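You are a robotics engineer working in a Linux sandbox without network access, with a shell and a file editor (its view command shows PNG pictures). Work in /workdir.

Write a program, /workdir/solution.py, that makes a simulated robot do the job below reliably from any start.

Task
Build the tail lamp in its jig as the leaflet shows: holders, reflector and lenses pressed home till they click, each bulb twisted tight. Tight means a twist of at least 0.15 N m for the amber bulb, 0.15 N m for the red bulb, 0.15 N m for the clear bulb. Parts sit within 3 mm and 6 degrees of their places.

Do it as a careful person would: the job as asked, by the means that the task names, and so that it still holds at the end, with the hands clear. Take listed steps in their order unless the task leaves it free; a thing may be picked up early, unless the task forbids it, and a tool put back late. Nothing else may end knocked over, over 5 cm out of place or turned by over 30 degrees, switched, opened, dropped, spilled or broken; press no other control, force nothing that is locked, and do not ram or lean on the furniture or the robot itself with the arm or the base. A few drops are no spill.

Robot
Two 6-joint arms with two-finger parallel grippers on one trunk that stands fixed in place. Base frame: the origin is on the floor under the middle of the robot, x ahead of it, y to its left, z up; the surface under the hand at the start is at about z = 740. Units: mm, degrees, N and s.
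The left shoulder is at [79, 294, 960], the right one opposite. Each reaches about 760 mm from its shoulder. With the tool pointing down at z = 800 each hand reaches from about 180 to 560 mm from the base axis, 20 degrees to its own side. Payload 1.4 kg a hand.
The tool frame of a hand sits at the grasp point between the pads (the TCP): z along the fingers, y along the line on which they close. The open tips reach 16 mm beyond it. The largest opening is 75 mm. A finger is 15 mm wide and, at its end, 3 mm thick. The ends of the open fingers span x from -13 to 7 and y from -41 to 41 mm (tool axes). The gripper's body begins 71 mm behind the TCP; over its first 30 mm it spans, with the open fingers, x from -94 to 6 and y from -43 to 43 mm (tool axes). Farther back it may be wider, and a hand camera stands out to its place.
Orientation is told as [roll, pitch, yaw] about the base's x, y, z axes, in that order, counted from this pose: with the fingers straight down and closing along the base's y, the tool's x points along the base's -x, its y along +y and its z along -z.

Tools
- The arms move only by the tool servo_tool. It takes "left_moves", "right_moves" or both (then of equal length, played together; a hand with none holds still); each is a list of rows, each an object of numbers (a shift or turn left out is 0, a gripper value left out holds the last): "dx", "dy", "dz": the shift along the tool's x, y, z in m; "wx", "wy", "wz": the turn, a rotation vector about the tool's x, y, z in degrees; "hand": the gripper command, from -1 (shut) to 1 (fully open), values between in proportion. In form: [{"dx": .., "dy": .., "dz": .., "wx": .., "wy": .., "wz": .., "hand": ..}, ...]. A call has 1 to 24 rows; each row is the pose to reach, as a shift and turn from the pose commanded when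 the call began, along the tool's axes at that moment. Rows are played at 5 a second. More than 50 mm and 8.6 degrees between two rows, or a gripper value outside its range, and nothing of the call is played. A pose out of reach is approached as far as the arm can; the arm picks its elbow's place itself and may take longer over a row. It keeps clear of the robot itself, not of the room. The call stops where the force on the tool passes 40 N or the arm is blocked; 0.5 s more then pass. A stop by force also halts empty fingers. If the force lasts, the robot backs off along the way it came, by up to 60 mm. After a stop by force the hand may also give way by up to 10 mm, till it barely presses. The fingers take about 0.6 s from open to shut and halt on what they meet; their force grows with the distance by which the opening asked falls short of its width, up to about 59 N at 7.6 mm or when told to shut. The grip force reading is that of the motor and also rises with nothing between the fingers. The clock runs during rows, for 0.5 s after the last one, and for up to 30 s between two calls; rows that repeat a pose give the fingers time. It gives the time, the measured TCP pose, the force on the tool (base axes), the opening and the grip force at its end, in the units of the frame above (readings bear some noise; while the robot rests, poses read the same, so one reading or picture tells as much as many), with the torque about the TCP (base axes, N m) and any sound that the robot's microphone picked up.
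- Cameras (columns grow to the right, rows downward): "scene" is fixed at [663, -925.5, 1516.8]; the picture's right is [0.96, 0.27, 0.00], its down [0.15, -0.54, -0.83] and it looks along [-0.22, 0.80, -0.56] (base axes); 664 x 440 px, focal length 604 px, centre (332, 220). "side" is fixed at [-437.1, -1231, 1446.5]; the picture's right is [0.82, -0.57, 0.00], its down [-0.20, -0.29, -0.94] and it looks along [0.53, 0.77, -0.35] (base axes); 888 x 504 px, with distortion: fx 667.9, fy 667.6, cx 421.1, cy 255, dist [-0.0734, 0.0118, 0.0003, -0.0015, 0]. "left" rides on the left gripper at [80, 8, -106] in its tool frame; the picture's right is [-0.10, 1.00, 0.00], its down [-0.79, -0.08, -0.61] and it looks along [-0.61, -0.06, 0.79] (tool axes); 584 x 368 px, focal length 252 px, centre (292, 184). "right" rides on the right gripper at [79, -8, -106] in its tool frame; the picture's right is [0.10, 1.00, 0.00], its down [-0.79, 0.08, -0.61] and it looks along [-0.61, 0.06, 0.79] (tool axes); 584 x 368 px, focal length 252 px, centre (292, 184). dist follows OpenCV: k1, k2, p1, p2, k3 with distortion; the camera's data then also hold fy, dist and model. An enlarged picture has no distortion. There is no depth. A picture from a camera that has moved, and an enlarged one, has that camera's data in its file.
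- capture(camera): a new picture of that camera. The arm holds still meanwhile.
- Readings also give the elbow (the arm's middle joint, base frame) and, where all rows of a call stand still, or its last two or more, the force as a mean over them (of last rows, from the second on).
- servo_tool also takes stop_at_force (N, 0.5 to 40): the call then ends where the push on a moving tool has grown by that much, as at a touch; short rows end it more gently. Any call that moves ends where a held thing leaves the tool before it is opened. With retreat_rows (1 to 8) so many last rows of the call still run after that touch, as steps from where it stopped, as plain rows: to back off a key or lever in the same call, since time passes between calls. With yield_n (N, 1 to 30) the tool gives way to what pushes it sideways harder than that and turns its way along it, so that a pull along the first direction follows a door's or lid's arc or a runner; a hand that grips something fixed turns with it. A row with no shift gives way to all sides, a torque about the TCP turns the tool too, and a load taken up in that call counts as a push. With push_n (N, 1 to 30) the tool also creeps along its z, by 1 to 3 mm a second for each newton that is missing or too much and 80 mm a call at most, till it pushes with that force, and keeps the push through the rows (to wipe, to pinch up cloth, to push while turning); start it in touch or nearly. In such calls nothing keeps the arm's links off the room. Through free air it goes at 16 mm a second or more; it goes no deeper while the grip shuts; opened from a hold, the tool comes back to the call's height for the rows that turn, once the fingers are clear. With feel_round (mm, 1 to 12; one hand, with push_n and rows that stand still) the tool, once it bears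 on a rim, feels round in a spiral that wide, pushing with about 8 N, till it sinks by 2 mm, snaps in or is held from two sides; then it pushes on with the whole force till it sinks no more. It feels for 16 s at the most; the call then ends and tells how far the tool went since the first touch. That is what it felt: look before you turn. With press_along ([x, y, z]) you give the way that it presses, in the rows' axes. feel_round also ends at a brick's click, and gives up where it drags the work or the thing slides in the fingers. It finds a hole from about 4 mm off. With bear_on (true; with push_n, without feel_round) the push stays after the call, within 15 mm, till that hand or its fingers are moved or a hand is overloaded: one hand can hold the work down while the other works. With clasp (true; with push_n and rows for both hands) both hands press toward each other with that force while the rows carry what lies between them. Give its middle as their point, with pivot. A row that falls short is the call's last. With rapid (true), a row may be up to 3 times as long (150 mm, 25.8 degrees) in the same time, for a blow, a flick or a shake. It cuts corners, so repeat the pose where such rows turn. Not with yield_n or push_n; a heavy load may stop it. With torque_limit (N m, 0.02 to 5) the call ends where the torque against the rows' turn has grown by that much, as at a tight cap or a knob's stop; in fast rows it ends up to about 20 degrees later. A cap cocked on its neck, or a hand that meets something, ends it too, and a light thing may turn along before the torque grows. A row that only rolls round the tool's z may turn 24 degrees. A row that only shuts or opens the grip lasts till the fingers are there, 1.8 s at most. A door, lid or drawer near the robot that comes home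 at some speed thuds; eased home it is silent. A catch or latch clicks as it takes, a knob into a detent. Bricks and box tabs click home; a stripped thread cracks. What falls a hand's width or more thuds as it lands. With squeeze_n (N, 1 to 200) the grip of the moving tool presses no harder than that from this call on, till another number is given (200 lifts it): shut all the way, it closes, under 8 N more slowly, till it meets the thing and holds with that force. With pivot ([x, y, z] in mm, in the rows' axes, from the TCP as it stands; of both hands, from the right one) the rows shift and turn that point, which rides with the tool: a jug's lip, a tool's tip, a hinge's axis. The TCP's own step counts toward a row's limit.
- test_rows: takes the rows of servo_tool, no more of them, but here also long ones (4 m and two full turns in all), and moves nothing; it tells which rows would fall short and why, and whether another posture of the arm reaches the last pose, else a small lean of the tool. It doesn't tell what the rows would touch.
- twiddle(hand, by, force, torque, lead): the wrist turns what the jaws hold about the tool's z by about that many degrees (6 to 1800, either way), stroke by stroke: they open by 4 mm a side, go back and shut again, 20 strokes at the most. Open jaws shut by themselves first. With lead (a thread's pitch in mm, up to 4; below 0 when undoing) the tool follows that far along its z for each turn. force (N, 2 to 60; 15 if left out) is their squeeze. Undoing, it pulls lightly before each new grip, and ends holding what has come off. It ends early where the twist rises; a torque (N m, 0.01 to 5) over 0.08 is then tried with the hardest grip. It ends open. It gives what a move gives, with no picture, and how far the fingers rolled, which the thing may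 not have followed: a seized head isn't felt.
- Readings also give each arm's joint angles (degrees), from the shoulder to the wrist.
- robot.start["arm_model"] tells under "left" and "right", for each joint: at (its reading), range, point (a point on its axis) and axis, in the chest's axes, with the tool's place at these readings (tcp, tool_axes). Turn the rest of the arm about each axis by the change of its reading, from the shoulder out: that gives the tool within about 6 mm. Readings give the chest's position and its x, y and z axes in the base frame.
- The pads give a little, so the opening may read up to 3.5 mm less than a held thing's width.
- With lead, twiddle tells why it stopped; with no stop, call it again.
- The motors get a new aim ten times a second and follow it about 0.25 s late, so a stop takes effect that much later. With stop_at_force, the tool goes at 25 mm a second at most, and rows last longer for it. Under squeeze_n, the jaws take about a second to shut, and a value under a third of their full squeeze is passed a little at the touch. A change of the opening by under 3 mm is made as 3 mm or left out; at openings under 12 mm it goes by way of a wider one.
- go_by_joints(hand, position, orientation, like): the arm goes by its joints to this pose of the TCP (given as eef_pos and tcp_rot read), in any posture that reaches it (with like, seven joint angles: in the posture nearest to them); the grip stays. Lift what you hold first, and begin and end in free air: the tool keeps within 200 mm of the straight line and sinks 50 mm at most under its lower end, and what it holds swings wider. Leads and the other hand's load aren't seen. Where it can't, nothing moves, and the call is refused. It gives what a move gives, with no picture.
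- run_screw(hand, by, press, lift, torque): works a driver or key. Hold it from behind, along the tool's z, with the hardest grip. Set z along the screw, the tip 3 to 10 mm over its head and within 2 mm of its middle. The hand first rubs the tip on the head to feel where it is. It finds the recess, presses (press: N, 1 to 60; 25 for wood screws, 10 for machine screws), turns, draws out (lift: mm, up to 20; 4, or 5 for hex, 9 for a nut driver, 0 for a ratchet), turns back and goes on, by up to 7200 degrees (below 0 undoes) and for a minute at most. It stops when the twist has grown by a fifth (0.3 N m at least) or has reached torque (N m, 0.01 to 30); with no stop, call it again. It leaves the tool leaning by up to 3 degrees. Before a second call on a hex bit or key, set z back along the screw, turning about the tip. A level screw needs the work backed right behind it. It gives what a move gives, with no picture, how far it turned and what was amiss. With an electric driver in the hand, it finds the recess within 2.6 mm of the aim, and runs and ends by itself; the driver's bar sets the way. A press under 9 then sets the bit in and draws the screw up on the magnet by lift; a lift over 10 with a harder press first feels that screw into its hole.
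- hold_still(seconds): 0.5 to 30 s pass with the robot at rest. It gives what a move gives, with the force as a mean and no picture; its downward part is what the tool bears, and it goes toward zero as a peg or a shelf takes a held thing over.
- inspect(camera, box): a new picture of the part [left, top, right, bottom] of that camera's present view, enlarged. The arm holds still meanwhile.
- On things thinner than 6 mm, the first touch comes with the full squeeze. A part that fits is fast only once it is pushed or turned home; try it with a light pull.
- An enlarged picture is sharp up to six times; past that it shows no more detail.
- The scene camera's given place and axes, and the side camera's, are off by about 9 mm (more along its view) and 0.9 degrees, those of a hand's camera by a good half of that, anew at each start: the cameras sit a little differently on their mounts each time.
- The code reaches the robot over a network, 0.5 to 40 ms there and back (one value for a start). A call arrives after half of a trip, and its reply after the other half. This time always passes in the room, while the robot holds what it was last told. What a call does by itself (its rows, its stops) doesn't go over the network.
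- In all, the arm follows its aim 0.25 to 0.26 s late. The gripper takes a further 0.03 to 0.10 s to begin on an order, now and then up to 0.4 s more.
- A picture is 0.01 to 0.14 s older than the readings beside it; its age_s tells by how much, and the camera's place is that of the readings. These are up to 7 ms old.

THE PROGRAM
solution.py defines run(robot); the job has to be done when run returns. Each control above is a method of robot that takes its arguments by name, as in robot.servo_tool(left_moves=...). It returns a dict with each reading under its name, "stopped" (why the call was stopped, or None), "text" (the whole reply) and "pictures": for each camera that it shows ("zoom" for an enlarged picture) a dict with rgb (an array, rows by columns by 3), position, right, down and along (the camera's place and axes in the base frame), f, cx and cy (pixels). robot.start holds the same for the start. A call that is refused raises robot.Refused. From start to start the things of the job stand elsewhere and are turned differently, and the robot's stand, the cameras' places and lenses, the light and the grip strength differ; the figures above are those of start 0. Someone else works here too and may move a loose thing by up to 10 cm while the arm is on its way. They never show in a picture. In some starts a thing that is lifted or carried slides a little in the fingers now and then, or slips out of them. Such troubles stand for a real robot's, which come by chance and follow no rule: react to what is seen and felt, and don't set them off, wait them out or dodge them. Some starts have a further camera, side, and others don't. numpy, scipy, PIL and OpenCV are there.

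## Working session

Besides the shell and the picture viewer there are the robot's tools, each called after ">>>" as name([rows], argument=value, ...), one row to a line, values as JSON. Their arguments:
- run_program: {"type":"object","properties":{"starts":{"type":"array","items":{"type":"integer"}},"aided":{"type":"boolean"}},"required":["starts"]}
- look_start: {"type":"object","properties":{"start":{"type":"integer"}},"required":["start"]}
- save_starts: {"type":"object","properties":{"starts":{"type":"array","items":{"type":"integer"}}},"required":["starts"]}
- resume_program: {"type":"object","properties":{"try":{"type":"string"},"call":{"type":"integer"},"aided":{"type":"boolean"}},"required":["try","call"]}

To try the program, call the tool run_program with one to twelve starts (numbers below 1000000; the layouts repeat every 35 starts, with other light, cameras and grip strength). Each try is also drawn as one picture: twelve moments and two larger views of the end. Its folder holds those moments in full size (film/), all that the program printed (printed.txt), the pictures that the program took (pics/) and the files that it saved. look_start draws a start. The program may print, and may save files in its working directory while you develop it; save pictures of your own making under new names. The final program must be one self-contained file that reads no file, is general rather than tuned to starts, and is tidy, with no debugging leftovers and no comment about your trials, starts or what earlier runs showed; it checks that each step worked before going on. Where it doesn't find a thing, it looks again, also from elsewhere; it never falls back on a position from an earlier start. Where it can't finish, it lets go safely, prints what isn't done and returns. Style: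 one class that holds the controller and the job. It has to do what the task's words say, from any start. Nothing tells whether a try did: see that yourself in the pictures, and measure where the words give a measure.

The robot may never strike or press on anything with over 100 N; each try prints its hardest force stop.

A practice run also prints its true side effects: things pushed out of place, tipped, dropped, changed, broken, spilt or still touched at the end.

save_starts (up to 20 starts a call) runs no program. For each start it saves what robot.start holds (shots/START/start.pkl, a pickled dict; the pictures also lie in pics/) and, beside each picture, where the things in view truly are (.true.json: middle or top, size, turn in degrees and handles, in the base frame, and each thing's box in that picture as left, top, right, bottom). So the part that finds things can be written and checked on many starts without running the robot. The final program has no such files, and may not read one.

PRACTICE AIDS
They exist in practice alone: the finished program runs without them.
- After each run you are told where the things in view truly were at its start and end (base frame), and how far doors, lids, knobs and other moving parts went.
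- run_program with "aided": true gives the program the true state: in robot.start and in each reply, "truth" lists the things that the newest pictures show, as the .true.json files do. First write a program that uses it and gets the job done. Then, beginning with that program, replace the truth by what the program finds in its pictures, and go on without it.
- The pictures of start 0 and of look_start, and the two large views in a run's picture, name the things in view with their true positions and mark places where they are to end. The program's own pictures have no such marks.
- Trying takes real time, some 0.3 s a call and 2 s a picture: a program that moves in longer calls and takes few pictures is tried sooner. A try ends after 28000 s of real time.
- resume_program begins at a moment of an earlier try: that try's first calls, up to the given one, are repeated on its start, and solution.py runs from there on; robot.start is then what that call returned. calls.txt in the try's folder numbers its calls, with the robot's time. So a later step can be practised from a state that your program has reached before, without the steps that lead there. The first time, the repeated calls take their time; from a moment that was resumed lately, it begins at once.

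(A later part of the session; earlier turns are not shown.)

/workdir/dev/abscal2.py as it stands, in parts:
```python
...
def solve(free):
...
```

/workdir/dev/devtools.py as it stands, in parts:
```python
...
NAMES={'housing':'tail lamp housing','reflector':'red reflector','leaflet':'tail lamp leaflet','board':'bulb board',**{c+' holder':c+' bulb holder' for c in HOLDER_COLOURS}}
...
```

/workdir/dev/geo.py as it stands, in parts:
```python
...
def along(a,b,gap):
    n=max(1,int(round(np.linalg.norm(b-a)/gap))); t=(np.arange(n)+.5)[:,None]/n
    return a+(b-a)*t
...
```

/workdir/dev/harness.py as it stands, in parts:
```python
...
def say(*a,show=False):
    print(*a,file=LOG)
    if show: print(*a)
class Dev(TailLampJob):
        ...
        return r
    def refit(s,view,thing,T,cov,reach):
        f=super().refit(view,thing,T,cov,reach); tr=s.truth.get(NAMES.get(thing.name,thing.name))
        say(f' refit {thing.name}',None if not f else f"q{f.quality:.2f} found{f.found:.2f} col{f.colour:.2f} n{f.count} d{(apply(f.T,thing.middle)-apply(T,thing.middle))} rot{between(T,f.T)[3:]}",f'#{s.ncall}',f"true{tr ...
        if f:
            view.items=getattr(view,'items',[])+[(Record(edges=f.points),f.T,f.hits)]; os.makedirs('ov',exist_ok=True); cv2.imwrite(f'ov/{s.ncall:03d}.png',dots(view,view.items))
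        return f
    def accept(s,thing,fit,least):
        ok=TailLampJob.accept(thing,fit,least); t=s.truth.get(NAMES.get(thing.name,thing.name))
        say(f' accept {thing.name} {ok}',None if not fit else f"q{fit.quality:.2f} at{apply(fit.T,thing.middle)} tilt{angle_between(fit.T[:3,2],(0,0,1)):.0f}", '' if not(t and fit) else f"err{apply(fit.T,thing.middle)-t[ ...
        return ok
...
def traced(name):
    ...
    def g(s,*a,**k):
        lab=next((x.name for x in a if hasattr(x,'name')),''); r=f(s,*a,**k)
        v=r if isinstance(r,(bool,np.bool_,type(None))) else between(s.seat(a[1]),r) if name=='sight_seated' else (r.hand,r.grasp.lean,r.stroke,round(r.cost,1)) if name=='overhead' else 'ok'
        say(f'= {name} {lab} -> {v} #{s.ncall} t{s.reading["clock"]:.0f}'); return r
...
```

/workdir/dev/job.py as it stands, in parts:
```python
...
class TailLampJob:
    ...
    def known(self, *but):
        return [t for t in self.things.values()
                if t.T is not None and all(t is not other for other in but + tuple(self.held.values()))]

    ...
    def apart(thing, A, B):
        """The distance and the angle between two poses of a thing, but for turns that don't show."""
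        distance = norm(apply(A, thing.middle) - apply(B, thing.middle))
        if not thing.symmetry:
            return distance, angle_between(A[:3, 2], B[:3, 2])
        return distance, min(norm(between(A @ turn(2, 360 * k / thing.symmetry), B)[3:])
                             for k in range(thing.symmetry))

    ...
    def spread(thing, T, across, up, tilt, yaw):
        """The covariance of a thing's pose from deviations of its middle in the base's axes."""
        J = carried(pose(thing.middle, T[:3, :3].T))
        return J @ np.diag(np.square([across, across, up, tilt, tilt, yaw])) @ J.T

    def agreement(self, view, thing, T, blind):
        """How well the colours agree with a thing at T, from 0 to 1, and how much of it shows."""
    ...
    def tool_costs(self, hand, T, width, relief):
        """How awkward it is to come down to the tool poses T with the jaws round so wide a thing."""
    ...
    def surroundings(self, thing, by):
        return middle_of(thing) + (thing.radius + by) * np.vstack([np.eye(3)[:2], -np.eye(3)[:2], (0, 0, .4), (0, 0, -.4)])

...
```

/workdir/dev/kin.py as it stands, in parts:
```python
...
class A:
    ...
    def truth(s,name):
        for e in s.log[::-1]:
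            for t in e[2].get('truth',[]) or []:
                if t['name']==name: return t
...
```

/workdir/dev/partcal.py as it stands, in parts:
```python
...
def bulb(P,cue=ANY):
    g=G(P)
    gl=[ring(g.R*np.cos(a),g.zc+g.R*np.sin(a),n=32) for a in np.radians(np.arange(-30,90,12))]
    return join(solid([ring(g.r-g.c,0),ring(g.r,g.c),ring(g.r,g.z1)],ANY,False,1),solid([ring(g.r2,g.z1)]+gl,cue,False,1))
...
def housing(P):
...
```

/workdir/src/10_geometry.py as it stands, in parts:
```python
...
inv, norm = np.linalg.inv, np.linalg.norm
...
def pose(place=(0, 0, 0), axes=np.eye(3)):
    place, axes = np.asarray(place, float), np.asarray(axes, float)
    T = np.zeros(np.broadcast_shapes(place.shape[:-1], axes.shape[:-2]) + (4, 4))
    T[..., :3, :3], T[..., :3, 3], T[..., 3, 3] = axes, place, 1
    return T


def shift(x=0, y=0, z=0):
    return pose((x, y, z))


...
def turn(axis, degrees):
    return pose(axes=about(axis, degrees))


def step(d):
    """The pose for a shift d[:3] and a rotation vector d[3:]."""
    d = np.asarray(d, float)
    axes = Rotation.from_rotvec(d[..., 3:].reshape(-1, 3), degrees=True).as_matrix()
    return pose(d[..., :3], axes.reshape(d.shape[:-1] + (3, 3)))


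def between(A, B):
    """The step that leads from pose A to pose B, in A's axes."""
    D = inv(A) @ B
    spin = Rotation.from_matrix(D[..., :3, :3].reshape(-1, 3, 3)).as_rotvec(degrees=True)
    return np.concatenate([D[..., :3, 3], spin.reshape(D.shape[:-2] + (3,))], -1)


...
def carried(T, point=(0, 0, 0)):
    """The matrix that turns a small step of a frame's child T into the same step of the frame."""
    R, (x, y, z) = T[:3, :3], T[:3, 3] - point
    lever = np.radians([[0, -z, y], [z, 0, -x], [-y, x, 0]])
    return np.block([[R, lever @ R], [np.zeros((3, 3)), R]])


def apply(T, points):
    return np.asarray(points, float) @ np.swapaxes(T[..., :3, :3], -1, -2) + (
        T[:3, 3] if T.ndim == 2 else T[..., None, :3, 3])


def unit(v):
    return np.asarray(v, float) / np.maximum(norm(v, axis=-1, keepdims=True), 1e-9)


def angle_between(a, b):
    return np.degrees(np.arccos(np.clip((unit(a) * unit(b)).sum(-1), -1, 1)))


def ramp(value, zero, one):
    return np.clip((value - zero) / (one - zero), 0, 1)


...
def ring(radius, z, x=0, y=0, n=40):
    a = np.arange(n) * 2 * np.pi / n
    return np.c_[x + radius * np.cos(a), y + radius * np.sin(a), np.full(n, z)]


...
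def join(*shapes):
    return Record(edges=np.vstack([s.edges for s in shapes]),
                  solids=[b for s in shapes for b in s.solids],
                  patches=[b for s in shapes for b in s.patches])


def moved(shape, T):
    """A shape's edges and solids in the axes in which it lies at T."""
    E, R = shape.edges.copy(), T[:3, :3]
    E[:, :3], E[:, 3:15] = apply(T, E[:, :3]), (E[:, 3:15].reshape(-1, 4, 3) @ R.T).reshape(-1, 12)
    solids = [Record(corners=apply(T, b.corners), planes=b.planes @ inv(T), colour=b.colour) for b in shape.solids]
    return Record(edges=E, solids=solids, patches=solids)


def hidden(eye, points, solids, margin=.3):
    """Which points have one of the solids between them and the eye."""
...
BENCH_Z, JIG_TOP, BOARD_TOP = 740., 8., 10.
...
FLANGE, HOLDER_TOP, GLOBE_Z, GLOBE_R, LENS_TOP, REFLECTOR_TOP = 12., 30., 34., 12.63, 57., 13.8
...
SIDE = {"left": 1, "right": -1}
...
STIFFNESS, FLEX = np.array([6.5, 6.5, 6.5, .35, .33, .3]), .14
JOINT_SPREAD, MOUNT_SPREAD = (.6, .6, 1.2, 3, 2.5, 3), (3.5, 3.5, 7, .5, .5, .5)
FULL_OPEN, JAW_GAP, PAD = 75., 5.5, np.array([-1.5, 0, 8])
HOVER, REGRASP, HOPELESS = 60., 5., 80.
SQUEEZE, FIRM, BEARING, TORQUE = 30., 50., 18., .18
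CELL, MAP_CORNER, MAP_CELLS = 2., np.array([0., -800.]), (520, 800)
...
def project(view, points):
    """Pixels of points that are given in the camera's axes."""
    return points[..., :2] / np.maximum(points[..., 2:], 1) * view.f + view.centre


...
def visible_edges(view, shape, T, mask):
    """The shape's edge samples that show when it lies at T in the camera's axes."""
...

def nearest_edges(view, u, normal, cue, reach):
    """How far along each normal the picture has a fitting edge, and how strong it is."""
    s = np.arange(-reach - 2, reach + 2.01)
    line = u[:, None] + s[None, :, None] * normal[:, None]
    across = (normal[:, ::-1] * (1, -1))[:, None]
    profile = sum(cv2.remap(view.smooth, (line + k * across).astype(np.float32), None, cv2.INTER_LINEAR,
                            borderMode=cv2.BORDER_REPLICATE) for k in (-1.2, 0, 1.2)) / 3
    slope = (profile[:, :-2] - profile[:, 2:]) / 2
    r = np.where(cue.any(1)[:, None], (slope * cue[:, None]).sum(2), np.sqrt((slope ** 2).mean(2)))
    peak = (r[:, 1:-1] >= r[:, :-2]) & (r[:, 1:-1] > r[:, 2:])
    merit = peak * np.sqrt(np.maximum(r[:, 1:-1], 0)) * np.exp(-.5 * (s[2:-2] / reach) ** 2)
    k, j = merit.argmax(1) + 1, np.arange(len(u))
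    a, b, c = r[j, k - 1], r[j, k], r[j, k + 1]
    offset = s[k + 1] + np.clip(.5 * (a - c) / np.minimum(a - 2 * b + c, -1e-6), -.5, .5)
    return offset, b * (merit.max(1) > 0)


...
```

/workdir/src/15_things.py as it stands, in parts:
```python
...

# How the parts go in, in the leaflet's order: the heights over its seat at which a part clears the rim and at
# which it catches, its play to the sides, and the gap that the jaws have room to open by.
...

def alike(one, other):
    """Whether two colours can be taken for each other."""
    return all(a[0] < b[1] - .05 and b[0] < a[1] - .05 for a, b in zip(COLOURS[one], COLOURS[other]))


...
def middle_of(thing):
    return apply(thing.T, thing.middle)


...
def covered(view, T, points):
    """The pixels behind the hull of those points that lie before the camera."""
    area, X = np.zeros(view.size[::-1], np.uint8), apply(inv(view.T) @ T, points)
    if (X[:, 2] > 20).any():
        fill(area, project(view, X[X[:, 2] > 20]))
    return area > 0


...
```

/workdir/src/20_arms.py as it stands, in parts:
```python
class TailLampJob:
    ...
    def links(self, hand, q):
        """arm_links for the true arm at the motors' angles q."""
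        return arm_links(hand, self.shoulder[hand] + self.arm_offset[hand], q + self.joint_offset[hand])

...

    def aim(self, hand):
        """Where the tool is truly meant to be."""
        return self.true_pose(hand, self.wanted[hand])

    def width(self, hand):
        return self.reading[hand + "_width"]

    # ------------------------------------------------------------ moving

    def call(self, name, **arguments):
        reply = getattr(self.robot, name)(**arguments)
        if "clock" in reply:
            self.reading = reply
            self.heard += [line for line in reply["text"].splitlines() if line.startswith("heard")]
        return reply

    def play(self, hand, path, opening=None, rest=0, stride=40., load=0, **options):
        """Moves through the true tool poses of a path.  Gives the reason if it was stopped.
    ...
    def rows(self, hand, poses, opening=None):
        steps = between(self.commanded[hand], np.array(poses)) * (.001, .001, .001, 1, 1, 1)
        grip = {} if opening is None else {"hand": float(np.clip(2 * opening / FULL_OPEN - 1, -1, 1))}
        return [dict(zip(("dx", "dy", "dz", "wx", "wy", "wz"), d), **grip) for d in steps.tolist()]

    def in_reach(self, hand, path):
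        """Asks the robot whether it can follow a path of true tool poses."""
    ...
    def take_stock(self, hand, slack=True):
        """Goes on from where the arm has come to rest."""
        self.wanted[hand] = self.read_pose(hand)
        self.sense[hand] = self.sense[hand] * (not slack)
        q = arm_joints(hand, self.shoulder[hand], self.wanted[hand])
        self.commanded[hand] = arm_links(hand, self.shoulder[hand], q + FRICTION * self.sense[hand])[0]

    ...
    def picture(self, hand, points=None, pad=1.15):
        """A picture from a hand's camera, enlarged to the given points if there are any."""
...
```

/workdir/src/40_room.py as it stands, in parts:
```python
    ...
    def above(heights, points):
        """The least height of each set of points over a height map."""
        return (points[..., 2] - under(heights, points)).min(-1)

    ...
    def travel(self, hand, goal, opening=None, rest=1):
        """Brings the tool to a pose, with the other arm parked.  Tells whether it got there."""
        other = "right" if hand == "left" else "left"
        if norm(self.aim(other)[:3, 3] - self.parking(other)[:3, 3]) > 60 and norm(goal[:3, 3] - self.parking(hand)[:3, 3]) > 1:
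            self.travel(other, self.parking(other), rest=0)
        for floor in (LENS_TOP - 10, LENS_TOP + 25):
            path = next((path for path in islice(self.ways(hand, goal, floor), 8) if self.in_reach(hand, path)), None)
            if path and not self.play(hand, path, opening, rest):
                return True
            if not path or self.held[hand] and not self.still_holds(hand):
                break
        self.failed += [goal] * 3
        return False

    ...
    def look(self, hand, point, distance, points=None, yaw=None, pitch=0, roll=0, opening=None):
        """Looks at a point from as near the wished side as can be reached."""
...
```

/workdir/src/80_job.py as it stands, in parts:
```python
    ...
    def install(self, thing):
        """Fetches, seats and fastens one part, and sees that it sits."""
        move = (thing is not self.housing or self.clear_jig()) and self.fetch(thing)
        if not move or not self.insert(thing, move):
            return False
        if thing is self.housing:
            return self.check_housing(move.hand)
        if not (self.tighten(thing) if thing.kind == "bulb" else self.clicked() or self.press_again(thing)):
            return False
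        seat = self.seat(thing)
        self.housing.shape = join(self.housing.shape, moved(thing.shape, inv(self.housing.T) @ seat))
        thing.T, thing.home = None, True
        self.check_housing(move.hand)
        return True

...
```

```bash
cd /workdir; cp -r src src_bak1; python3 - <<'EOF'
import re
def sub(path, old, new, count=1):
    s=open(path).read()
    assert old in s, (path, old[:60])
    open(path,'w').write(s.replace(old,new,count))
g='src/10_geometry.py'
s=open(g).read()
i=s.index('def nearest_edges')
s=s[:i]+'''def edge_response(view, u, normal, cue, reach):
    """How strong a fitting edge the picture has at each pixel along the normals, out to one beyond reach."""
    line = u[:, None] + np.arange(-reach - 2, reach + 2.01)[None, :, None] * normal[:, None]
    across = (normal[:, ::-1] * (1, -1))[:, None]
    profile = sum(cv2.remap(view.smooth, (line + k * across).astype(np.float32), None, cv2.INTER_LINEAR,
                            borderMode=cv2.BORDER_REPLICATE) for k in (-1.2, 0, 1.2)) / 3
    slope = (profile[:, :-2] - profile[:, 2:]) / 2
    r = np.where(cue.any(1)[:, None], (slope * cue[:, None]).sum(2), np.sqrt((slope ** 2).mean(2)))
    return r, np.maximum(r[:, 1:-1], 0) * (r[:, 1:-1] >= r[:, :-2]) * (r[:, 1:-1] > r[:, 2:])


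def nearest_edges(view, u, normal, cue, reach):
    """How far along each normal the picture has a fitting edge, and how strong it is."""
    r, peaks = edge_response(view, u, normal, cue, reach)
    merit = np.sqrt(peaks) * np.exp(-.5 * np.linspace(-1, 1, 2 * reach + 1) ** 2)
    k, j = merit.argmax(1) + 1, np.arange(len(u))
    a, b, c = r[j, k - 1], r[j, k], r[j, k + 1]
    offset = k - 1 - reach + np.clip(.5 * (a - c) / np.minimum(a - 2 * b + c, -1e-6), -.5, .5)
    return offset, b * (merit.max(1) > 0)


def edge_motion(view, T, X, normal):
    """By how many pixels edge samples move along their normals for small steps of their shape."""
    Y = apply(T, X)
    g = np.c_[normal, -(normal * Y[:, :2]).sum(1) / Y[:, 2]] / Y[:, 2:] * view.f @ T[:3, :3]
    return np.c_[g, np.radians(np.cross(X, g))]


def sharpness(view):
    """Within how many pixels an edge is still the same edge."""
    return 2 + view.f / 700


def likely_poses(view, shape, T, cov, mask, count):
    """The poses, within the covariance round T, at which most of a shape's edges meet edges of the picture."""
    local, root, width = inv(view.T) @ T, np.linalg.cholesky(cov), sharpness(view)
    samples = visible_edges(view, shape, local, mask)
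    X, u, normal, cue = (a[::len(a) // 250 + 1] for a in samples)
    if len(X) < 15:
        return []
    J = edge_motion(view, local, X, normal) @ root
    _, sizes, modes = np.linalg.svd(J / np.sqrt(len(X)), full_matrices=False)
    ticks = [np.arange(-n, n + 1) * 3.2 / max(n, 1) for n in np.minimum(4 * sizes[:3] / width, 16).astype(int)]
    Z = np.stack(np.meshgrid(*ticks), -1).reshape(-1, 3) @ modes[:3]
    Z = Z[norm(Z, axis=1) < 3.6]
    offsets = np.clip(Z @ J.T, -150, 150).round().astype(int)
    reach = np.abs(offsets).max() + 4
    trust = ramp(edge_response(view, u, normal, cue, reach)[1], .7, 5)
    near = np.maximum.reduce([np.roll(trust, k, 1) * np.exp(-(k / width) ** 2) for k in range(-4, 5)])
    merit = 2 * near[np.arange(len(X)), offsets + reach].mean(1) - (Z ** 2).sum(1) / 60
    poses = []
    while len(poses) < count and np.isfinite(merit.max()):
        k = merit.argmax()
        poses.append(T @ step(root @ Z[k]))
        merit[((offsets - offsets[k]) ** 2).mean(1) < (1.5 * width) ** 2] = -np.inf
    return poses


def fit_edges(view, shape, T, cov, reach, mask, start=None):
    """Moves a shape, expected at T with covariance cov, onto the picture's edges.

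    Gives its pose, the picture's information about it and the share of its edges that were found."""
    expected = inv(view.T) @ T
    T, stiffness = expected if start is None else inv(view.T) @ start, inv(cov)
    finest = sharpness(view)
    for reach in np.geomspace(max(reach, finest), finest, 5 if reach > 2.5 * finest else 3).round().astype(int):
        X, u, normal, cue = visible_edges(view, shape, T, mask)
        if len(X) < 15:
            return None
        offset, strength = nearest_edges(view, u, normal, cue, reach)
        target, trust = u + offset[:, None] * normal, ramp(strength, .7, 3.5)
        # Neighbouring samples share their errors, so many of them count as no more than sixty.
        share = min(1., 60 / len(X)) / (.3 + view.f / 2500) ** 2
        for scale in reach / np.array([1.5, 2, 2.5, 2.5]):
            miss = ((target - project(view, apply(T, X))) * normal).sum(1)
            J = edge_motion(view, T, X, normal)
            weight = share * trust / (1 + (miss / scale) ** 2) ** 2
            information = J.T @ (J * weight[:, None])
            T = T @ step(np.linalg.solve(information + stiffness,
                                         J.T @ (weight * miss) + stiffness @ between(T, expected)))
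    found, off = (np.abs(miss) < finest * .55) & (trust > .15), between(expected, T)
    return Record(T=view.T @ T, information=information, found=found.mean(), count=len(X), points=X, hits=found,
                  merit=2 * found.mean() - off @ stiffness @ off / 60)
'''
s=s.replace("JOINT_SPREAD, MOUNT_SPREAD = (.6, .6, 1.2, 3, 2.5, 3), (3.5, 3.5, 7, .5, .5, .5)\n","JOINT_SPREAD, MOUNT_SPREAD = (.6, .6, 1.2, 3, 2.5, 3), (3.5, 3.5, 7, .5, .5, .5)\nJOINT_PLAY = (.15, .15, .2, .7, .7, .7)\n")
s=s.replace("SQUEEZE, FIRM, BEARING, TORQUE = 30., 50., 18., .18","SQUEEZE, FIRM, BEARING = 30., 50., 20.\nTIGHT, WRIST_FRICTION = .15, .06")
open(g,'w').write(s)

t='src/15_things.py'
s=open(t).read()
i=s.index('# How the parts go in'); j=s.index('def alike')
s=s[:i]+'''# How the parts go in, in the leaflet's order: the heights over its seat at which a part clears its neighbours,
# clears the rim and catches, its play to the sides, the gap that the jaws have room to open by, and the most
# that it is pressed with.
FITS = {"housing": Record(hover=40, entry=11, catch=0, play=3.6, gap=JAW_GAP, press=0),
        "holder": Record(hover=40, entry=12, catch=6, play=3.2, gap=2.6, press=27),
        "bulb": Record(hover=40, entry=12, catch=0, play=3.2, gap=JAW_GAP, press=0),
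        "reflector": Record(hover=34, entry=4, catch=1, play=2, gap=3, press=33),
        "lens": Record(hover=72, entry=6, catch=1, play=2, gap=3, press=33)}


'''+s[j:]
open(t,'w').write(s)

a='src/20_arms.py'
sub(a,'''        steps = between(self.commanded[hand], np.array(poses)) * (.001, .001, .001, 1, 1, 1)
''','''        steps = between(self.commanded[hand], np.array(poses)) * (.001, .001, .001, 1, 1, 1)
        for before, spin in zip(steps[:, 3:], steps[1:, 3:]):
            if norm(spin - before) > 180:
                spin -= 360 * unit(spin)
''')
sub(a,'''    # ------------------------------------------------------------ moving
''','''    def force(self, hand):
        return np.array(self.reading[hand + "_wrist_force"])

    def height(self, hand):
        """How high the tool is; the arm bends under a load, which the motors don't tell."""
        return self.tool(hand)[2, 3] + FLEX * self.force(hand)[2]

    # ------------------------------------------------------------ moving
''')
r='src/40_room.py'
sub(r,'''        other = "right" if hand == "left" else "left"
''','''        other, opening = "right" if hand == "left" else "left", None if self.held[hand] else opening
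''')
EOF
cat > src/60_handling.py <<'EOF'

    # ------------------------------------------------------------ handling

    def steer(self, hand, goal, within, opening=None):
        """Moves the tool to a pose near by, and again if it rests too far from it.  Tells whether the way was free."""
        before, stops = self.force(hand), 0
        for _ in range(5):
            stops += bool(self.play(hand, [goal], opening, 2, 14, stop_at_force=12))
            miss = between(self.tool(hand), goal)
            if stops > 1 or norm(self.force(hand)) > norm(before) + 8:
                return False
            if norm(miss[:2]) < within and abs(miss[2]) < 2 * within and norm(miss[3:]) < 1.5 * within:
                break
        return True

    def lower(self, hand, goal, force=10):
        """Goes straight down to a pose, or till something is met twice.  Gives the height that is left."""
        heights = []
        while len(heights) < 4 and self.play(hand, [goal], None, 1, 5, stop_at_force=force):
            heights.append(self.height(hand))
            if len(heights) > 1 and heights[-2] - heights[-1] < 2.5:
                break
        return self.height(hand) - goal[2, 3]

    def rise(self, hand, by, opening=None, stride=25):
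        return self.play(hand, [shift(z=by) @ self.aim(hand)], opening, 0, stride)

    def jaws(self, hand, opening, squeeze=200):
        self.play(hand, [], opening, 1, squeeze_n=squeeze)

    def take(self, thing, move, squeeze):
        """Comes down on a thing from right over it and grips it.  Tells whether the hand then holds it."""
        hand, grasp = move.hand, thing.T @ inv(move.grip)
        opening = min(move.grasp.width + 2 * JAW_GAP, FULL_OPEN)
        free = self.steer(hand, shift(z=30) @ grasp, 1.5, opening) and self.lower(hand, grasp) < 5
        if free:
            if norm(between(self.tool(hand), grasp)[:3]) > 1.8 and self.force(hand)[2] < 5:
                self.take_stock(hand, False)
                self.steer(hand, grasp, 1.5)
            self.jaws(hand, 0, squeeze)
        if not free or not -6 < self.width(hand) - move.grasp.width < 3:
            self.jaws(hand, opening)
            self.rise(hand, HOVER)
            self.failed.append(grasp)
            return False
        grip = inv(self.tool(hand)) @ thing.T
        thing.grip = thing.anchor = shift(y=-apply(grip, move.grasp.point)[1]) @ grip
        thing.width, thing.grasp, thing.balked, self.held[hand] = self.width(hand), move.grasp, 0, thing
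        return True

    def pick(self, thing, move):
        """Picks up a thing that has just been located, if it is still there."""
        hand, expected = move.hand, thing.T
        if not self.travel(hand, shift(z=HOVER) @ thing.T @ inv(move.grip), FULL_OPEN, 2):
            return False
        view = self.picture(hand, self.surroundings(thing, 22))
        fit = self.refit(view, thing, expected, self.spread(thing, expected, 2.5, 1.5, 2, 2))
        if not fit or fit.quality < .45 * min(thing.quality, .6) or self.apart(thing, fit.T, expected)[0] > 8:
            return False
        thing.T = self.untwisted(thing, fit.T, expected)
        if not self.take(thing, move, SQUEEZE):
            return False
        self.rise(hand, HOVER)
        return self.still_holds(hand)

    @staticmethod
    def untwisted(thing, T, like):
        """The pose T with such turns about its z as don't show, so as to be most like another."""
        D = inv(T) @ like
        spin = np.degrees(np.arctan2(D[1, 0] - D[0, 1], D[0, 0] + D[1, 1]))
        return T @ turn(2, round(spin * thing.symmetry / 360) * 360 / thing.symmetry if thing.symmetry else spin)

    def refit(self, view, thing, T, cov, starts=3):
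        """Fits a thing that is expected at T with a covariance, by the edges that nothing hides."""
        points, eye, held = apply(T, thing.shape.edges[:, :3]), view.T[:3, 3], self.held[view.hand]
        others = [(t, t.T) for t in self.known(thing, *getattr(thing, "members", ()))
                  if t.kind not in ("jig", "board", "leaflet")
                  and norm(middle_of(t) - apply(T, thing.middle)) < t.radius + thing.radius + 50]
        if held and held is not thing:
            others.append((held, view.T @ inv(self.mount[view.hand]) @ held.grip))
        shows, covers = np.ones(len(points), bool), view.mask.copy()
        for other, place in others:
            bears = other.kind == "housing" and other is not held
            shows &= ~hidden(apply(inv(place), eye), apply(inv(place), points), other.shape.solids, .4 if bears else -1.5)
            if not bears:
                covers |= covered(view, place, other.corners)
        shape = Record(edges=thing.shape.edges[shows], solids=thing.shape.solids)
        fits = [fit_edges(view, shape, T, cov, 2 * sharpness(view), view.mask, start)
                for start in likely_poses(view, shape, T, cov, view.mask, starts)]
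        fit = max(filter(None, fits), key=lambda fit: fit.merit, default=None)
        if fit:
            fit.colour, fit.shown = self.agreement(view, thing, fit.T, covers)
            fit.quality = fit.colour * fit.found
        return fit

    def still_holds(self, hand):
        """Whether the jaws are still round the thing; if not, notes where it was lost."""
        thing = self.held[hand]
        if thing and self.width(hand) < thing.width - 8:
            thing.T, self.held[hand] = self.tool(hand) @ thing.grip, None
            thing.T[2, 3] = BENCH_Z + 10
        return self.held[hand] is not None

    def check_grip(self, view):
        """Sees how the held thing sits between the fingers: about as it was gripped, or else slid or swung."""
        hand, thing = view.hand, self.held[view.hand]
        tool, free = view.T @ inv(self.mount[hand]), 5 if thing.kind == "bulb" else 1.2

        def fit_near(grip, deviations, starts):
            J = carried(inv(grip) @ shift(*PAD))
            return self.refit(view, thing, tool @ grip, J @ np.diag(np.square(deviations)) @ J.T, starts)

        def score(fit):
            return (fit.hits.sum() - .6 * (~fit.hits).sum()) * (.5 + fit.colour) if fit else 0

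        fit = firm = fit_near(thing.anchor, (1.2, .6, 1.2, free / 3, 2, free / 3), 2)
        if not firm or firm.found < .85:
            swings = [(0, y, 0) for y in range(-48, 49, 12)]
            swings += [(x, y, 0) for x in (-14, 14) for y in (-14, 0, 14) if thing.kind == "bulb"]
            loose = max((fit_near(shift(*PAD) @ step((0, 0, 0, *swing)) @ shift(*-PAD) @ thing.anchor,
                                  (3, .6, 3, free, 5, free), 1) for swing in swings), key=score)
            if loose and loose.found > .65 and score(loose) > 1.3 * max(score(firm), 0) + 5:
                fit = loose
        if fit:
            thing.grip = inv(tool) @ self.untwisted(thing, fit.T, tool @ thing.grip)
        if fit is not firm:
            thing.anchor = thing.grip
            thing.grasp = min(thing.grasps, key=lambda grasp: norm(between(grasp.poses, inv(thing.grip)), axis=1).min())
        return fit

    def upright(self, hand, place):
        """The tool's pose, as near to the present one as may be, that brings the held thing to a place."""
        thing = self.held[hand]
        return self.untwisted(thing, place, self.aim(hand) @ thing.grip) @ inv(thing.grip)

    def let_go(self, hand, gap=JAW_GAP):
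        """Opens the jaws by a gap a side and draws the hand off."""
        thing = self.held[hand]
        thing.T, self.held[hand] = self.tool(hand) @ thing.grip, None
        self.jaws(hand, min(thing.width + 2 * gap + 1, FULL_OPEN))
        self.rise(hand, HOVER - 15)

    def set_down(self, thing, move):
        """Puts the held thing on the bench; keeps it if something seems to stand there."""
        hand, place = move.hand, move.release @ move.grip
        if not self.travel(hand, shift(z=HOVER) @ move.release, rest=2) or not self.still_holds(hand):
            return
        self.check_grip(self.picture(hand, apply(self.tool(hand) @ thing.grip, thing.corners), 1.6))
        if thing.grasp is not move.grasp and thing.balked < 2:
            thing.balked += 1
            return
        goal = self.upright(hand, place)
        self.steer(hand, shift(z=14) @ goal, 2.5)
        if self.lower(hand, shift(z=-3) @ goal, 7) > 10 and thing.balked < 2:
            thing.balked += 1
            self.taken.append(np.r_[apply(place, thing.middle)[:2], BENCH_Z])
            self.rise(hand, HOVER)
        elif self.still_holds(hand):
            self.ease(hand)
            self.let_go(hand)
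            thing.aside = False

    def bear(self, hand, T, load):
        """Bears down with a load at the height that the tool has got to."""
        return self.play(hand, [shift(z=self.height(hand) - FLEX * load - T[2, 3]) @ T], None, 1, load=load)

    def ease(self, hand):
        """Takes the load off the hand, so that it stays where it is when the jaws open."""
        start = self.aim(hand)
        for load in (0, -3, -6):
            if self.force(hand)[2] > 4:
                self.bear(hand, start, load)
EOF
cat > src/70_seating.py <<'EOF'

    # ------------------------------------------------------------ seating the parts

    def lamp_shift(self, view):
        """By what motion the jig and the lamp in it lie off their known place in a view, if they show."""
        lamp = self.jig
        if self.housing.home:
            shape = join(lamp.shape, moved(self.housing.shape, inv(lamp.T) @ self.housing.T))
            lamp = Record(**{**vars(lamp), "shape": shape, "members": [self.housing]})
        tools = self.links(view.hand, view.joints + np.eye(7, 6) * JOINT_PLAY)[0]
        J = between(lamp.T, tools[6] @ inv(tools[:6]) @ lamp.T)
        fit = self.refit(view, lamp, lamp.T, J.T @ J + np.diag(np.square([.8, .8, .8, .15, .15, .15])))
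        return fit.T @ inv(lamp.T) if fit and fit.found > .5 else None

    def line_up(self, thing, hand):
        """The tool's pose that seats the held thing, as one picture shows both."""
        places = np.array([self.seat(thing), self.tool(hand) @ thing.grip])
        view = self.picture(hand, np.vstack(apply(places, thing.corners)), 2.2)
        self.check_grip(view)
        off = self.lamp_shift(view)
        if off is None:
            off = self.lamp_shift(self.picture(hand))
        return None if off is None else self.upright(hand, off @ places[0])

    def approach(self, thing, move):
        """Brings the held thing to just over its seat and gives the tool's pose that seats it."""
        hand, fit = move.hand, FITS[thing.kind]
        for _ in range(4):
            goal = self.line_up(thing, hand) if self.still_holds(hand) else None
            if goal is None or angle_between(goal[:3, 2], move.release[:3, 2]) > 14:
                break
            miss = between(shift(z=fit.entry + 6) @ goal, self.tool(hand))
            if norm(miss[:3]) < 6 and norm(miss[3:]) < 5:
                return goal
            climb = goal[2, 3] + fit.hover - self.aim(hand)[2, 3]
            if climb > 8:
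                self.rise(hand, climb)
            if not (self.steer(hand, shift(z=fit.hover) @ goal, 2) and self.steer(hand, shift(z=fit.entry + 6) @ goal, 2)):
                self.rise(hand, 12)
        return None

    def clicked(self):
        return any("snap" in line or "click" in line for line in self.heard)

    def press(self, hand, most):
        """Presses the held thing straight down, harder and harder, till it clicks."""
        start = self.aim(hand)
        self.jaws(hand, 0, FIRM)
        for load in range(10, most + 12, 4):
            if self.clicked() or self.force(hand)[2] > most or self.bear(hand, start, load):
                break

    def insert(self, thing, move):
        """Brings the held thing into its seat, presses it if it has to click, and lets go of it there."""
        hand, fit = move.hand, FITS[thing.kind]
        if not self.travel(hand, shift(z=fit.hover) @ move.release, rest=2):
            return False
        self.heard.clear()
        for x, y, _ in np.vstack([np.zeros((2, 3)), ring(1.2 * fit.play, 0, n=6)[[0, 3, 1, 4, 2, 5]]]):
            goal = self.approach(thing, move)
            if goal is None:
                break
            self.steer(hand, shift(x, y, fit.entry + 3) @ goal, fit.play / 2.4)
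            left = self.lower(hand, shift(x, y, fit.catch - 5) @ goal) + fit.catch - 5
            inside = left < (fit.entry + fit.catch) / 2
            if fit.press and (inside or left < 10):
                self.press(hand, fit.press)
            if self.still_holds(hand) and (self.clicked() or inside):
                self.ease(hand)
                self.let_go(hand, fit.gap)
                thing.T = shift(z=fit.catch) @ self.seat(thing)
                return True
            self.steer(hand, shift(z=fit.entry + 6) @ goal, 3)
        self.rise(hand, fit.hover)
        return False

    def sight_seated(self, view, thing, expected):
        """The fit of a thing that is expected in its seat, with the lamp's shift in that view, if both show."""
        off = self.lamp_shift(view)
        fit = off is not None and self.refit(view, thing, off @ expected, self.spread(thing, expected, 1.2, 1.8, 1.5, 1))
        if not fit or fit.found < .55:
            return None
        fit.T, fit.off = self.untwisted(thing, fit.T, expected), off
        return fit

    def check_housing(self, hand):
        """Looks at the housing, from other sides if need be, and notes whether it sits in the jig."""
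        housing, housing.home = self.housing, False
        for yaw in (None, -60 * SIDE[hand], 40 * SIDE[hand]):
            view = self.look(hand, self.jig.T[:3, 3], 240, apply(self.jig.T, self.jig.corners), yaw, opening=FULL_OPEN)
            fit = self.sight_seated(view, housing, self.jig.T)
            if fit and np.less(self.apart(housing, fit.T, fit.off @ self.jig.T), (3, 2.5)).all():
                housing.T = self.jig.T @ step(between(fit.off @ self.jig.T, fit.T) * (.6, .6, 0, 0, 0, .6))
                housing.home = True
                break
        return housing.home

    def overhead(self, thing, longest=0):
        """The easiest grasp from above of a seated thing, and how far it can turn clockwise from there."""
        relief, moves = self.relief(thing), []
        for hand in SIDE:
            for grasp in (grasp for grasp in thing.grasps if abs(grasp.lean) <= 36):
                poses = grasp.poses[::-1]
                cost = worst = self.tool_costs(hand, thing.T @ poses, grasp.width, relief) + abs(grasp.lean) / 12
                for k in range(longest // 15 + 1):
                    worst = np.maximum(worst, np.roll(cost, -k))
                    if k >= 2 or not longest:
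                        moves.append(Record(hand=hand, grasp=grasp, grip=inv(poses[worst.argmin()]), stroke=15 * k,
                                            cost=worst.min() + longest / (15 * k or 1)))
        return min(moves, key=lambda move: move.cost)

    def take_seated(self, thing, move):
        """Grips a thing that stands in its seat.  Gives the seat as the hand finds it."""
        standing, opening = thing.T, min(move.grasp.width + 30, FULL_OPEN)
        if not self.travel(move.hand, shift(z=40) @ standing @ inv(move.grip), opening, 2):
            return None
        fit = self.sight_seated(self.picture(move.hand, self.surroundings(thing, 30)), thing, standing)
        if not fit:
            return None
        thing.T = fit.T if thing.kind != "bulb" else shift(*apply(fit.T, move.grasp.point) - apply(standing, move.grasp.point)) @ standing
        return fit.off @ self.seat(thing) if self.take(thing, move, FIRM) else None

    def press_again(self, thing):
        """Sets a thing straight that stands in its seat, and presses it home from above."""
        move, fit = self.overhead(thing), FITS[thing.kind]
        seat = self.take_seated(thing, move)
        if seat is not None:
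            goal = self.upright(move.hand, seat)
            self.play(move.hand, [shift(z=self.height(move.hand) - goal[2, 3]) @ goal], None, 1)
            self.press(move.hand, fit.press + 3)
            self.ease(move.hand)
            self.let_go(move.hand, fit.gap)
        return self.clicked()

    def twist(self, hand, angles, **options):
        """Turns the held bulb clockwise.  The hand bears on it meanwhile, which keeps the holder from turning along."""
        axis = shift(*apply(self.aim(hand) @ self.held[hand].grip, (0, 0, GLOBE_Z)))
        return self.play(hand, axis @ turn(2, -np.array(angles)) @ inv(axis) @ self.aim(hand), None, 1, load=BEARING, **options)

    def tighten(self, bulb):
        """Twists a bulb that stands in its holder, stroke by stroke, till it is felt to bear the torque."""
        standing = bulb.T
        for _ in range(6):
            move = self.overhead(bulb, 165)
            if self.take_seated(bulb, move) is None:
                return False
            hand, start, torque = move.hand, self.tool(move.hand), 0
            self.bear(hand, start, BEARING / 2)
            self.bear(hand, start, BEARING)
            if self.twist(hand, np.arange(5, move.stroke - 9, 5), torque_limit=TIGHT + .03):
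                self.bear(hand, self.tool(hand), BEARING)
                for _ in range(8):
                    self.twist(hand, [1.2])
                    torque = self.reading[hand + "_moment"][2] - WRIST_FRICTION
                    if torque > TIGHT + .03:
                        break
            self.let_go(hand)
            bulb.T = standing
            if torque >= TIGHT:
                return True
        return False
EOF
sed -i 's/self.clicked() or self.press_again/self.clicked() or self.press_again/' src/80_job.py
python3 - <<'EOF'
s=open('/workdir/dev/harness.py').read()
s=s.replace("def refit(s,view,thing,T,cov,reach):\n        f=super().refit(view,thing,T,cov,reach);","def refit(s,view,thing,T,cov,starts=3):\n        f=super().refit(view,thing,T,cov,starts)\n        if starts==1: return f\n       ")
s=s.replace("between(s.seat(a[1]),r) if name=='sight_seated'","between(r.off@s.seat(a[1]),r.T) if name=='sight_seated'")
s=s.replace("    def accept(s,thing,fit,least):",'''    def snap(s,view,kind):
        os.makedirs('cases',exist_ok=True)
        d={k:getattr(s,k) for k in 'joint_offset arm_offset mount tint shoulder chest wanted truth ncall'.split()}
        d['view']={k:getattr(view,k) for k in 'hand f centre size width joints'.split()}; d['png']=cv2.imencode('.png',view.rgb)[1]
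        d['things']={n:{k:getattr(t,k) for k in ('T','home','grip','anchor','width') if hasattr(t,k)} for n,t in s.things.items()}
        d['held']={h:t and t.name for h,t in s.held.items()}; d['lean']=s.held[view.hand].grasp.lean
        pickle.dump(d,open(f'cases/{s.ncall:04d}{kind}.pkl','wb'))
    def check_grip(s,view):
        s.snap(view,'g'); t=s.held[view.hand]; a=t.anchor; f=super().check_grip(view)
        if t.anchor is not a: say(f' SLID {t.name} {between(inv(a),inv(t.anchor))} found{f.found:.2f} #{s.ncall}'); view.items=[(Record(edges=f.points),f.T,f.hits)]
        return f
    def line_up(s,thing,hand):
        g=super().line_up(thing,hand); tr=s.truth.get(NAMES.get(thing.name,thing.name)); hs=s.truth.get('tail lamp housing')
        if g is None: say(' lineup None'); return g
        est=apply(s.aim(hand)*0+s.tool(hand)@thing.grip,thing.middle)-apply(g@thing.grip,thing.middle); msg=''
        if tr and hs and thing is not s.housing:
            frame=pose(np.array(hs['centre'])-(0,0,12),s.jig.T[:3,:3]); true=np.array(tr['centre'])-apply(frame@inv(s.housing.T)@s.seat(thing),thing.middle); msg=f"err{est-true} ttilt{tr['tilt']}"
        say(f" lineup {thing.name} est{est} tilt{angle_between((s.tool(hand)@thing.grip)[:3,2],(0,0,1)):.0f} {msg} #{s.ncall}"); return g
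    def accept(s,thing,fit,least):''')
open('/workdir/dev/harness.py','w').write(s)
EOF
python3 dev/build.py; cp dev/full.py solution.py; python3 -c "
import sys; sys.path.insert(0,'dev'); import harness"; df -h /workdir | tail -1
```

```text
/dev/vda        252G  3.0G   79G   4% /
```

>>> run_program(starts=[0,1], aided=true)

```text
start 0: the program ran to its end; ended at 585 s after 825 calls; force stops 0; side effects: tl back bulb is still touched; picture: runs/026_start0/film.png
truly, at the start (base frame, mm): tail lamp housing middle [278.0, 122.0, 752.0], turned 90.0 degrees; green bulb holder middle [217.0, 132.0, 755.0], turned 96.0 degrees; blue bulb holder middle [359.0, 9.0, 756.0], turned 94.0 degrees; yellow bulb holder middle [436.0, 128.0, 763.0], turned -170.0 degrees; amber bulb middle [259.0, -201.0, 751.0], turned 123.0 degrees; red bulb middle [419.0, 75.0, 759.0], turned 36.0 degrees; clear bulb middle [482.0, -176.0, 761.0], turned -83.0 degrees; red reflector middle [598.0, -161.0, 747.0], turned -116.0 degrees; amber lens middle [361.0, 349.0, 768.0], turned -20.0 degrees; red lens middle [552.0, 135.0, 768.0], turned 80.0 degrees; clear lens middle [543.0, 332.0, 768.0], turned -153.0 degrees; bulb board middle [406.0, -224.0, 751.0], turned -89.0 degrees; tail lamp leaflet middle [730.0, 116.0, 873.0], turned -97.0 degrees; orange lead middle [277.0, -455.0, 743.0]; white lead middle [366.0, -455.0, 743.0]; green lead middle [454.0, -455.0, 743.0]
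truly, at the end (base frame, mm): tail lamp housing middle [448.0, 100.0, 760.0], turned -90.0 degrees; green bulb holder middle [448.0, 186.0, 769.0], turned 25.0 degrees; blue bulb holder middle [448.0, 124.0, 769.0], turned -150.0 degrees; yellow bulb holder middle [448.0, 62.0, 769.0], turned -113.0 degrees; amber bulb middle [448.0, 186.0, 792.0], turned 145.0 degrees; red bulb middle [448.0, 124.0, 792.0], turned 113.0 degrees; clear bulb middle [247.0, 328.0, 979.0], turned 9.0 degrees; red reflector middle [598.0, -161.0, 747.0], turned -116.0 degrees; amber lens middle [361.0, 349.0, 768.0], turned -20.0 degrees; red lens middle [552.0, 135.0, 768.0], turned 80.0 degrees; clear lens middle [543.0, 332.0, 768.0], turned -153.0 degrees; orange lead middle [277.0, -455.0, 743.0]; white lead middle [366.0, -455.0, 743.0]; bulb board middle [406.0, -224.0, 751.0], turned -89.0 degrees; orange plug middle [256.0, -553.0, 747.0], turned -180.0 degrees; orange plug middle [298.0, -553.0, 747.0], turned -180.0 degrees
Not done: clear bulb, reflector, amber lens, red lens, clear lens

start 1: the program ran to its end; ended at 765 s after 617 calls; force stops 1, the hardest at 41 N; side effects: none; picture: runs/026_start1/film.png
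truly, at the start (base frame, mm): tail lamp housing middle [373.0, 141.0, 752.0], turned 81.0 degrees; green bulb holder middle [454.0, 161.0, 763.0], turned 179.0 degrees; blue bulb holder middle [292.0, -100.0, 755.0], turned 160.0 degrees; yellow bulb holder middle [648.0, -55.0, 755.0], turned 31.0 degrees; amber bulb middle [397.0, -42.0, 751.0], turned -63.0 degrees; red bulb middle [287.0, -131.0, 751.0], turned 66.0 degrees; clear bulb middle [425.0, -306.0, 751.0], turned -60.0 degrees; red reflector middle [632.0, -127.0, 747.0], turned -31.0 degrees; amber lens middle [430.0, 318.0, 768.0], turned -122.0 degrees; red lens middle [586.0, 309.0, 768.0], turned -130.0 degrees; clear lens middle [325.0, 354.0, 768.0], turned 108.0 degrees; orange lead middle [327.0, -455.0, 743.0]; orange plug middle [306.0, -553.0, 747.0], turned -180.0 degrees; white lead middle [416.0, -455.0, 743.0]; orange plug middle [348.0, -553.0, 747.0], turned -180.0 degrees; white plug middle [394.0, -553.0, 747.0], turned -180.0 degrees
truly, at the end (base frame, mm): tail lamp housing middle [500.0, 101.0, 760.0], turned -90.0 degrees; green bulb holder middle [499.0, 187.0, 769.0], turned -22.0 degrees; blue bulb holder middle [499.0, 125.0, 769.0], turned 151.0 degrees; yellow bulb holder middle [500.0, 63.0, 769.0], turned 15.0 degrees; amber bulb middle [499.0, 187.0, 792.0], turned 109.0 degrees; red bulb middle [499.0, 125.0, 792.0], turned 107.0 degrees; clear bulb middle [500.0, 63.0, 792.0], turned -178.0 degrees; red reflector middle [500.0, 7.0, 773.0], turned 90.0 degrees; amber lens middle [499.0, 187.0, 795.0], turned -179.0 degrees; red lens middle [499.0, 125.0, 795.0], turned -179.0 degrees; clear lens middle [500.0, 63.0, 795.0], turned -89.0 degrees; orange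 lead middle [327.0, -455.0, 743.0]; white lead middle [416.0, -455.0, 743.0]; orange plug middle [306.0, -553.0, 747.0], turned -180.0 degrees; orange plug middle [348.0, -553.0, 747.0], turned -180.0 degrees; bulb board middle [449.0, -175.0, 751.0], turned -90.0 degrees
The tail lamp is built.
```

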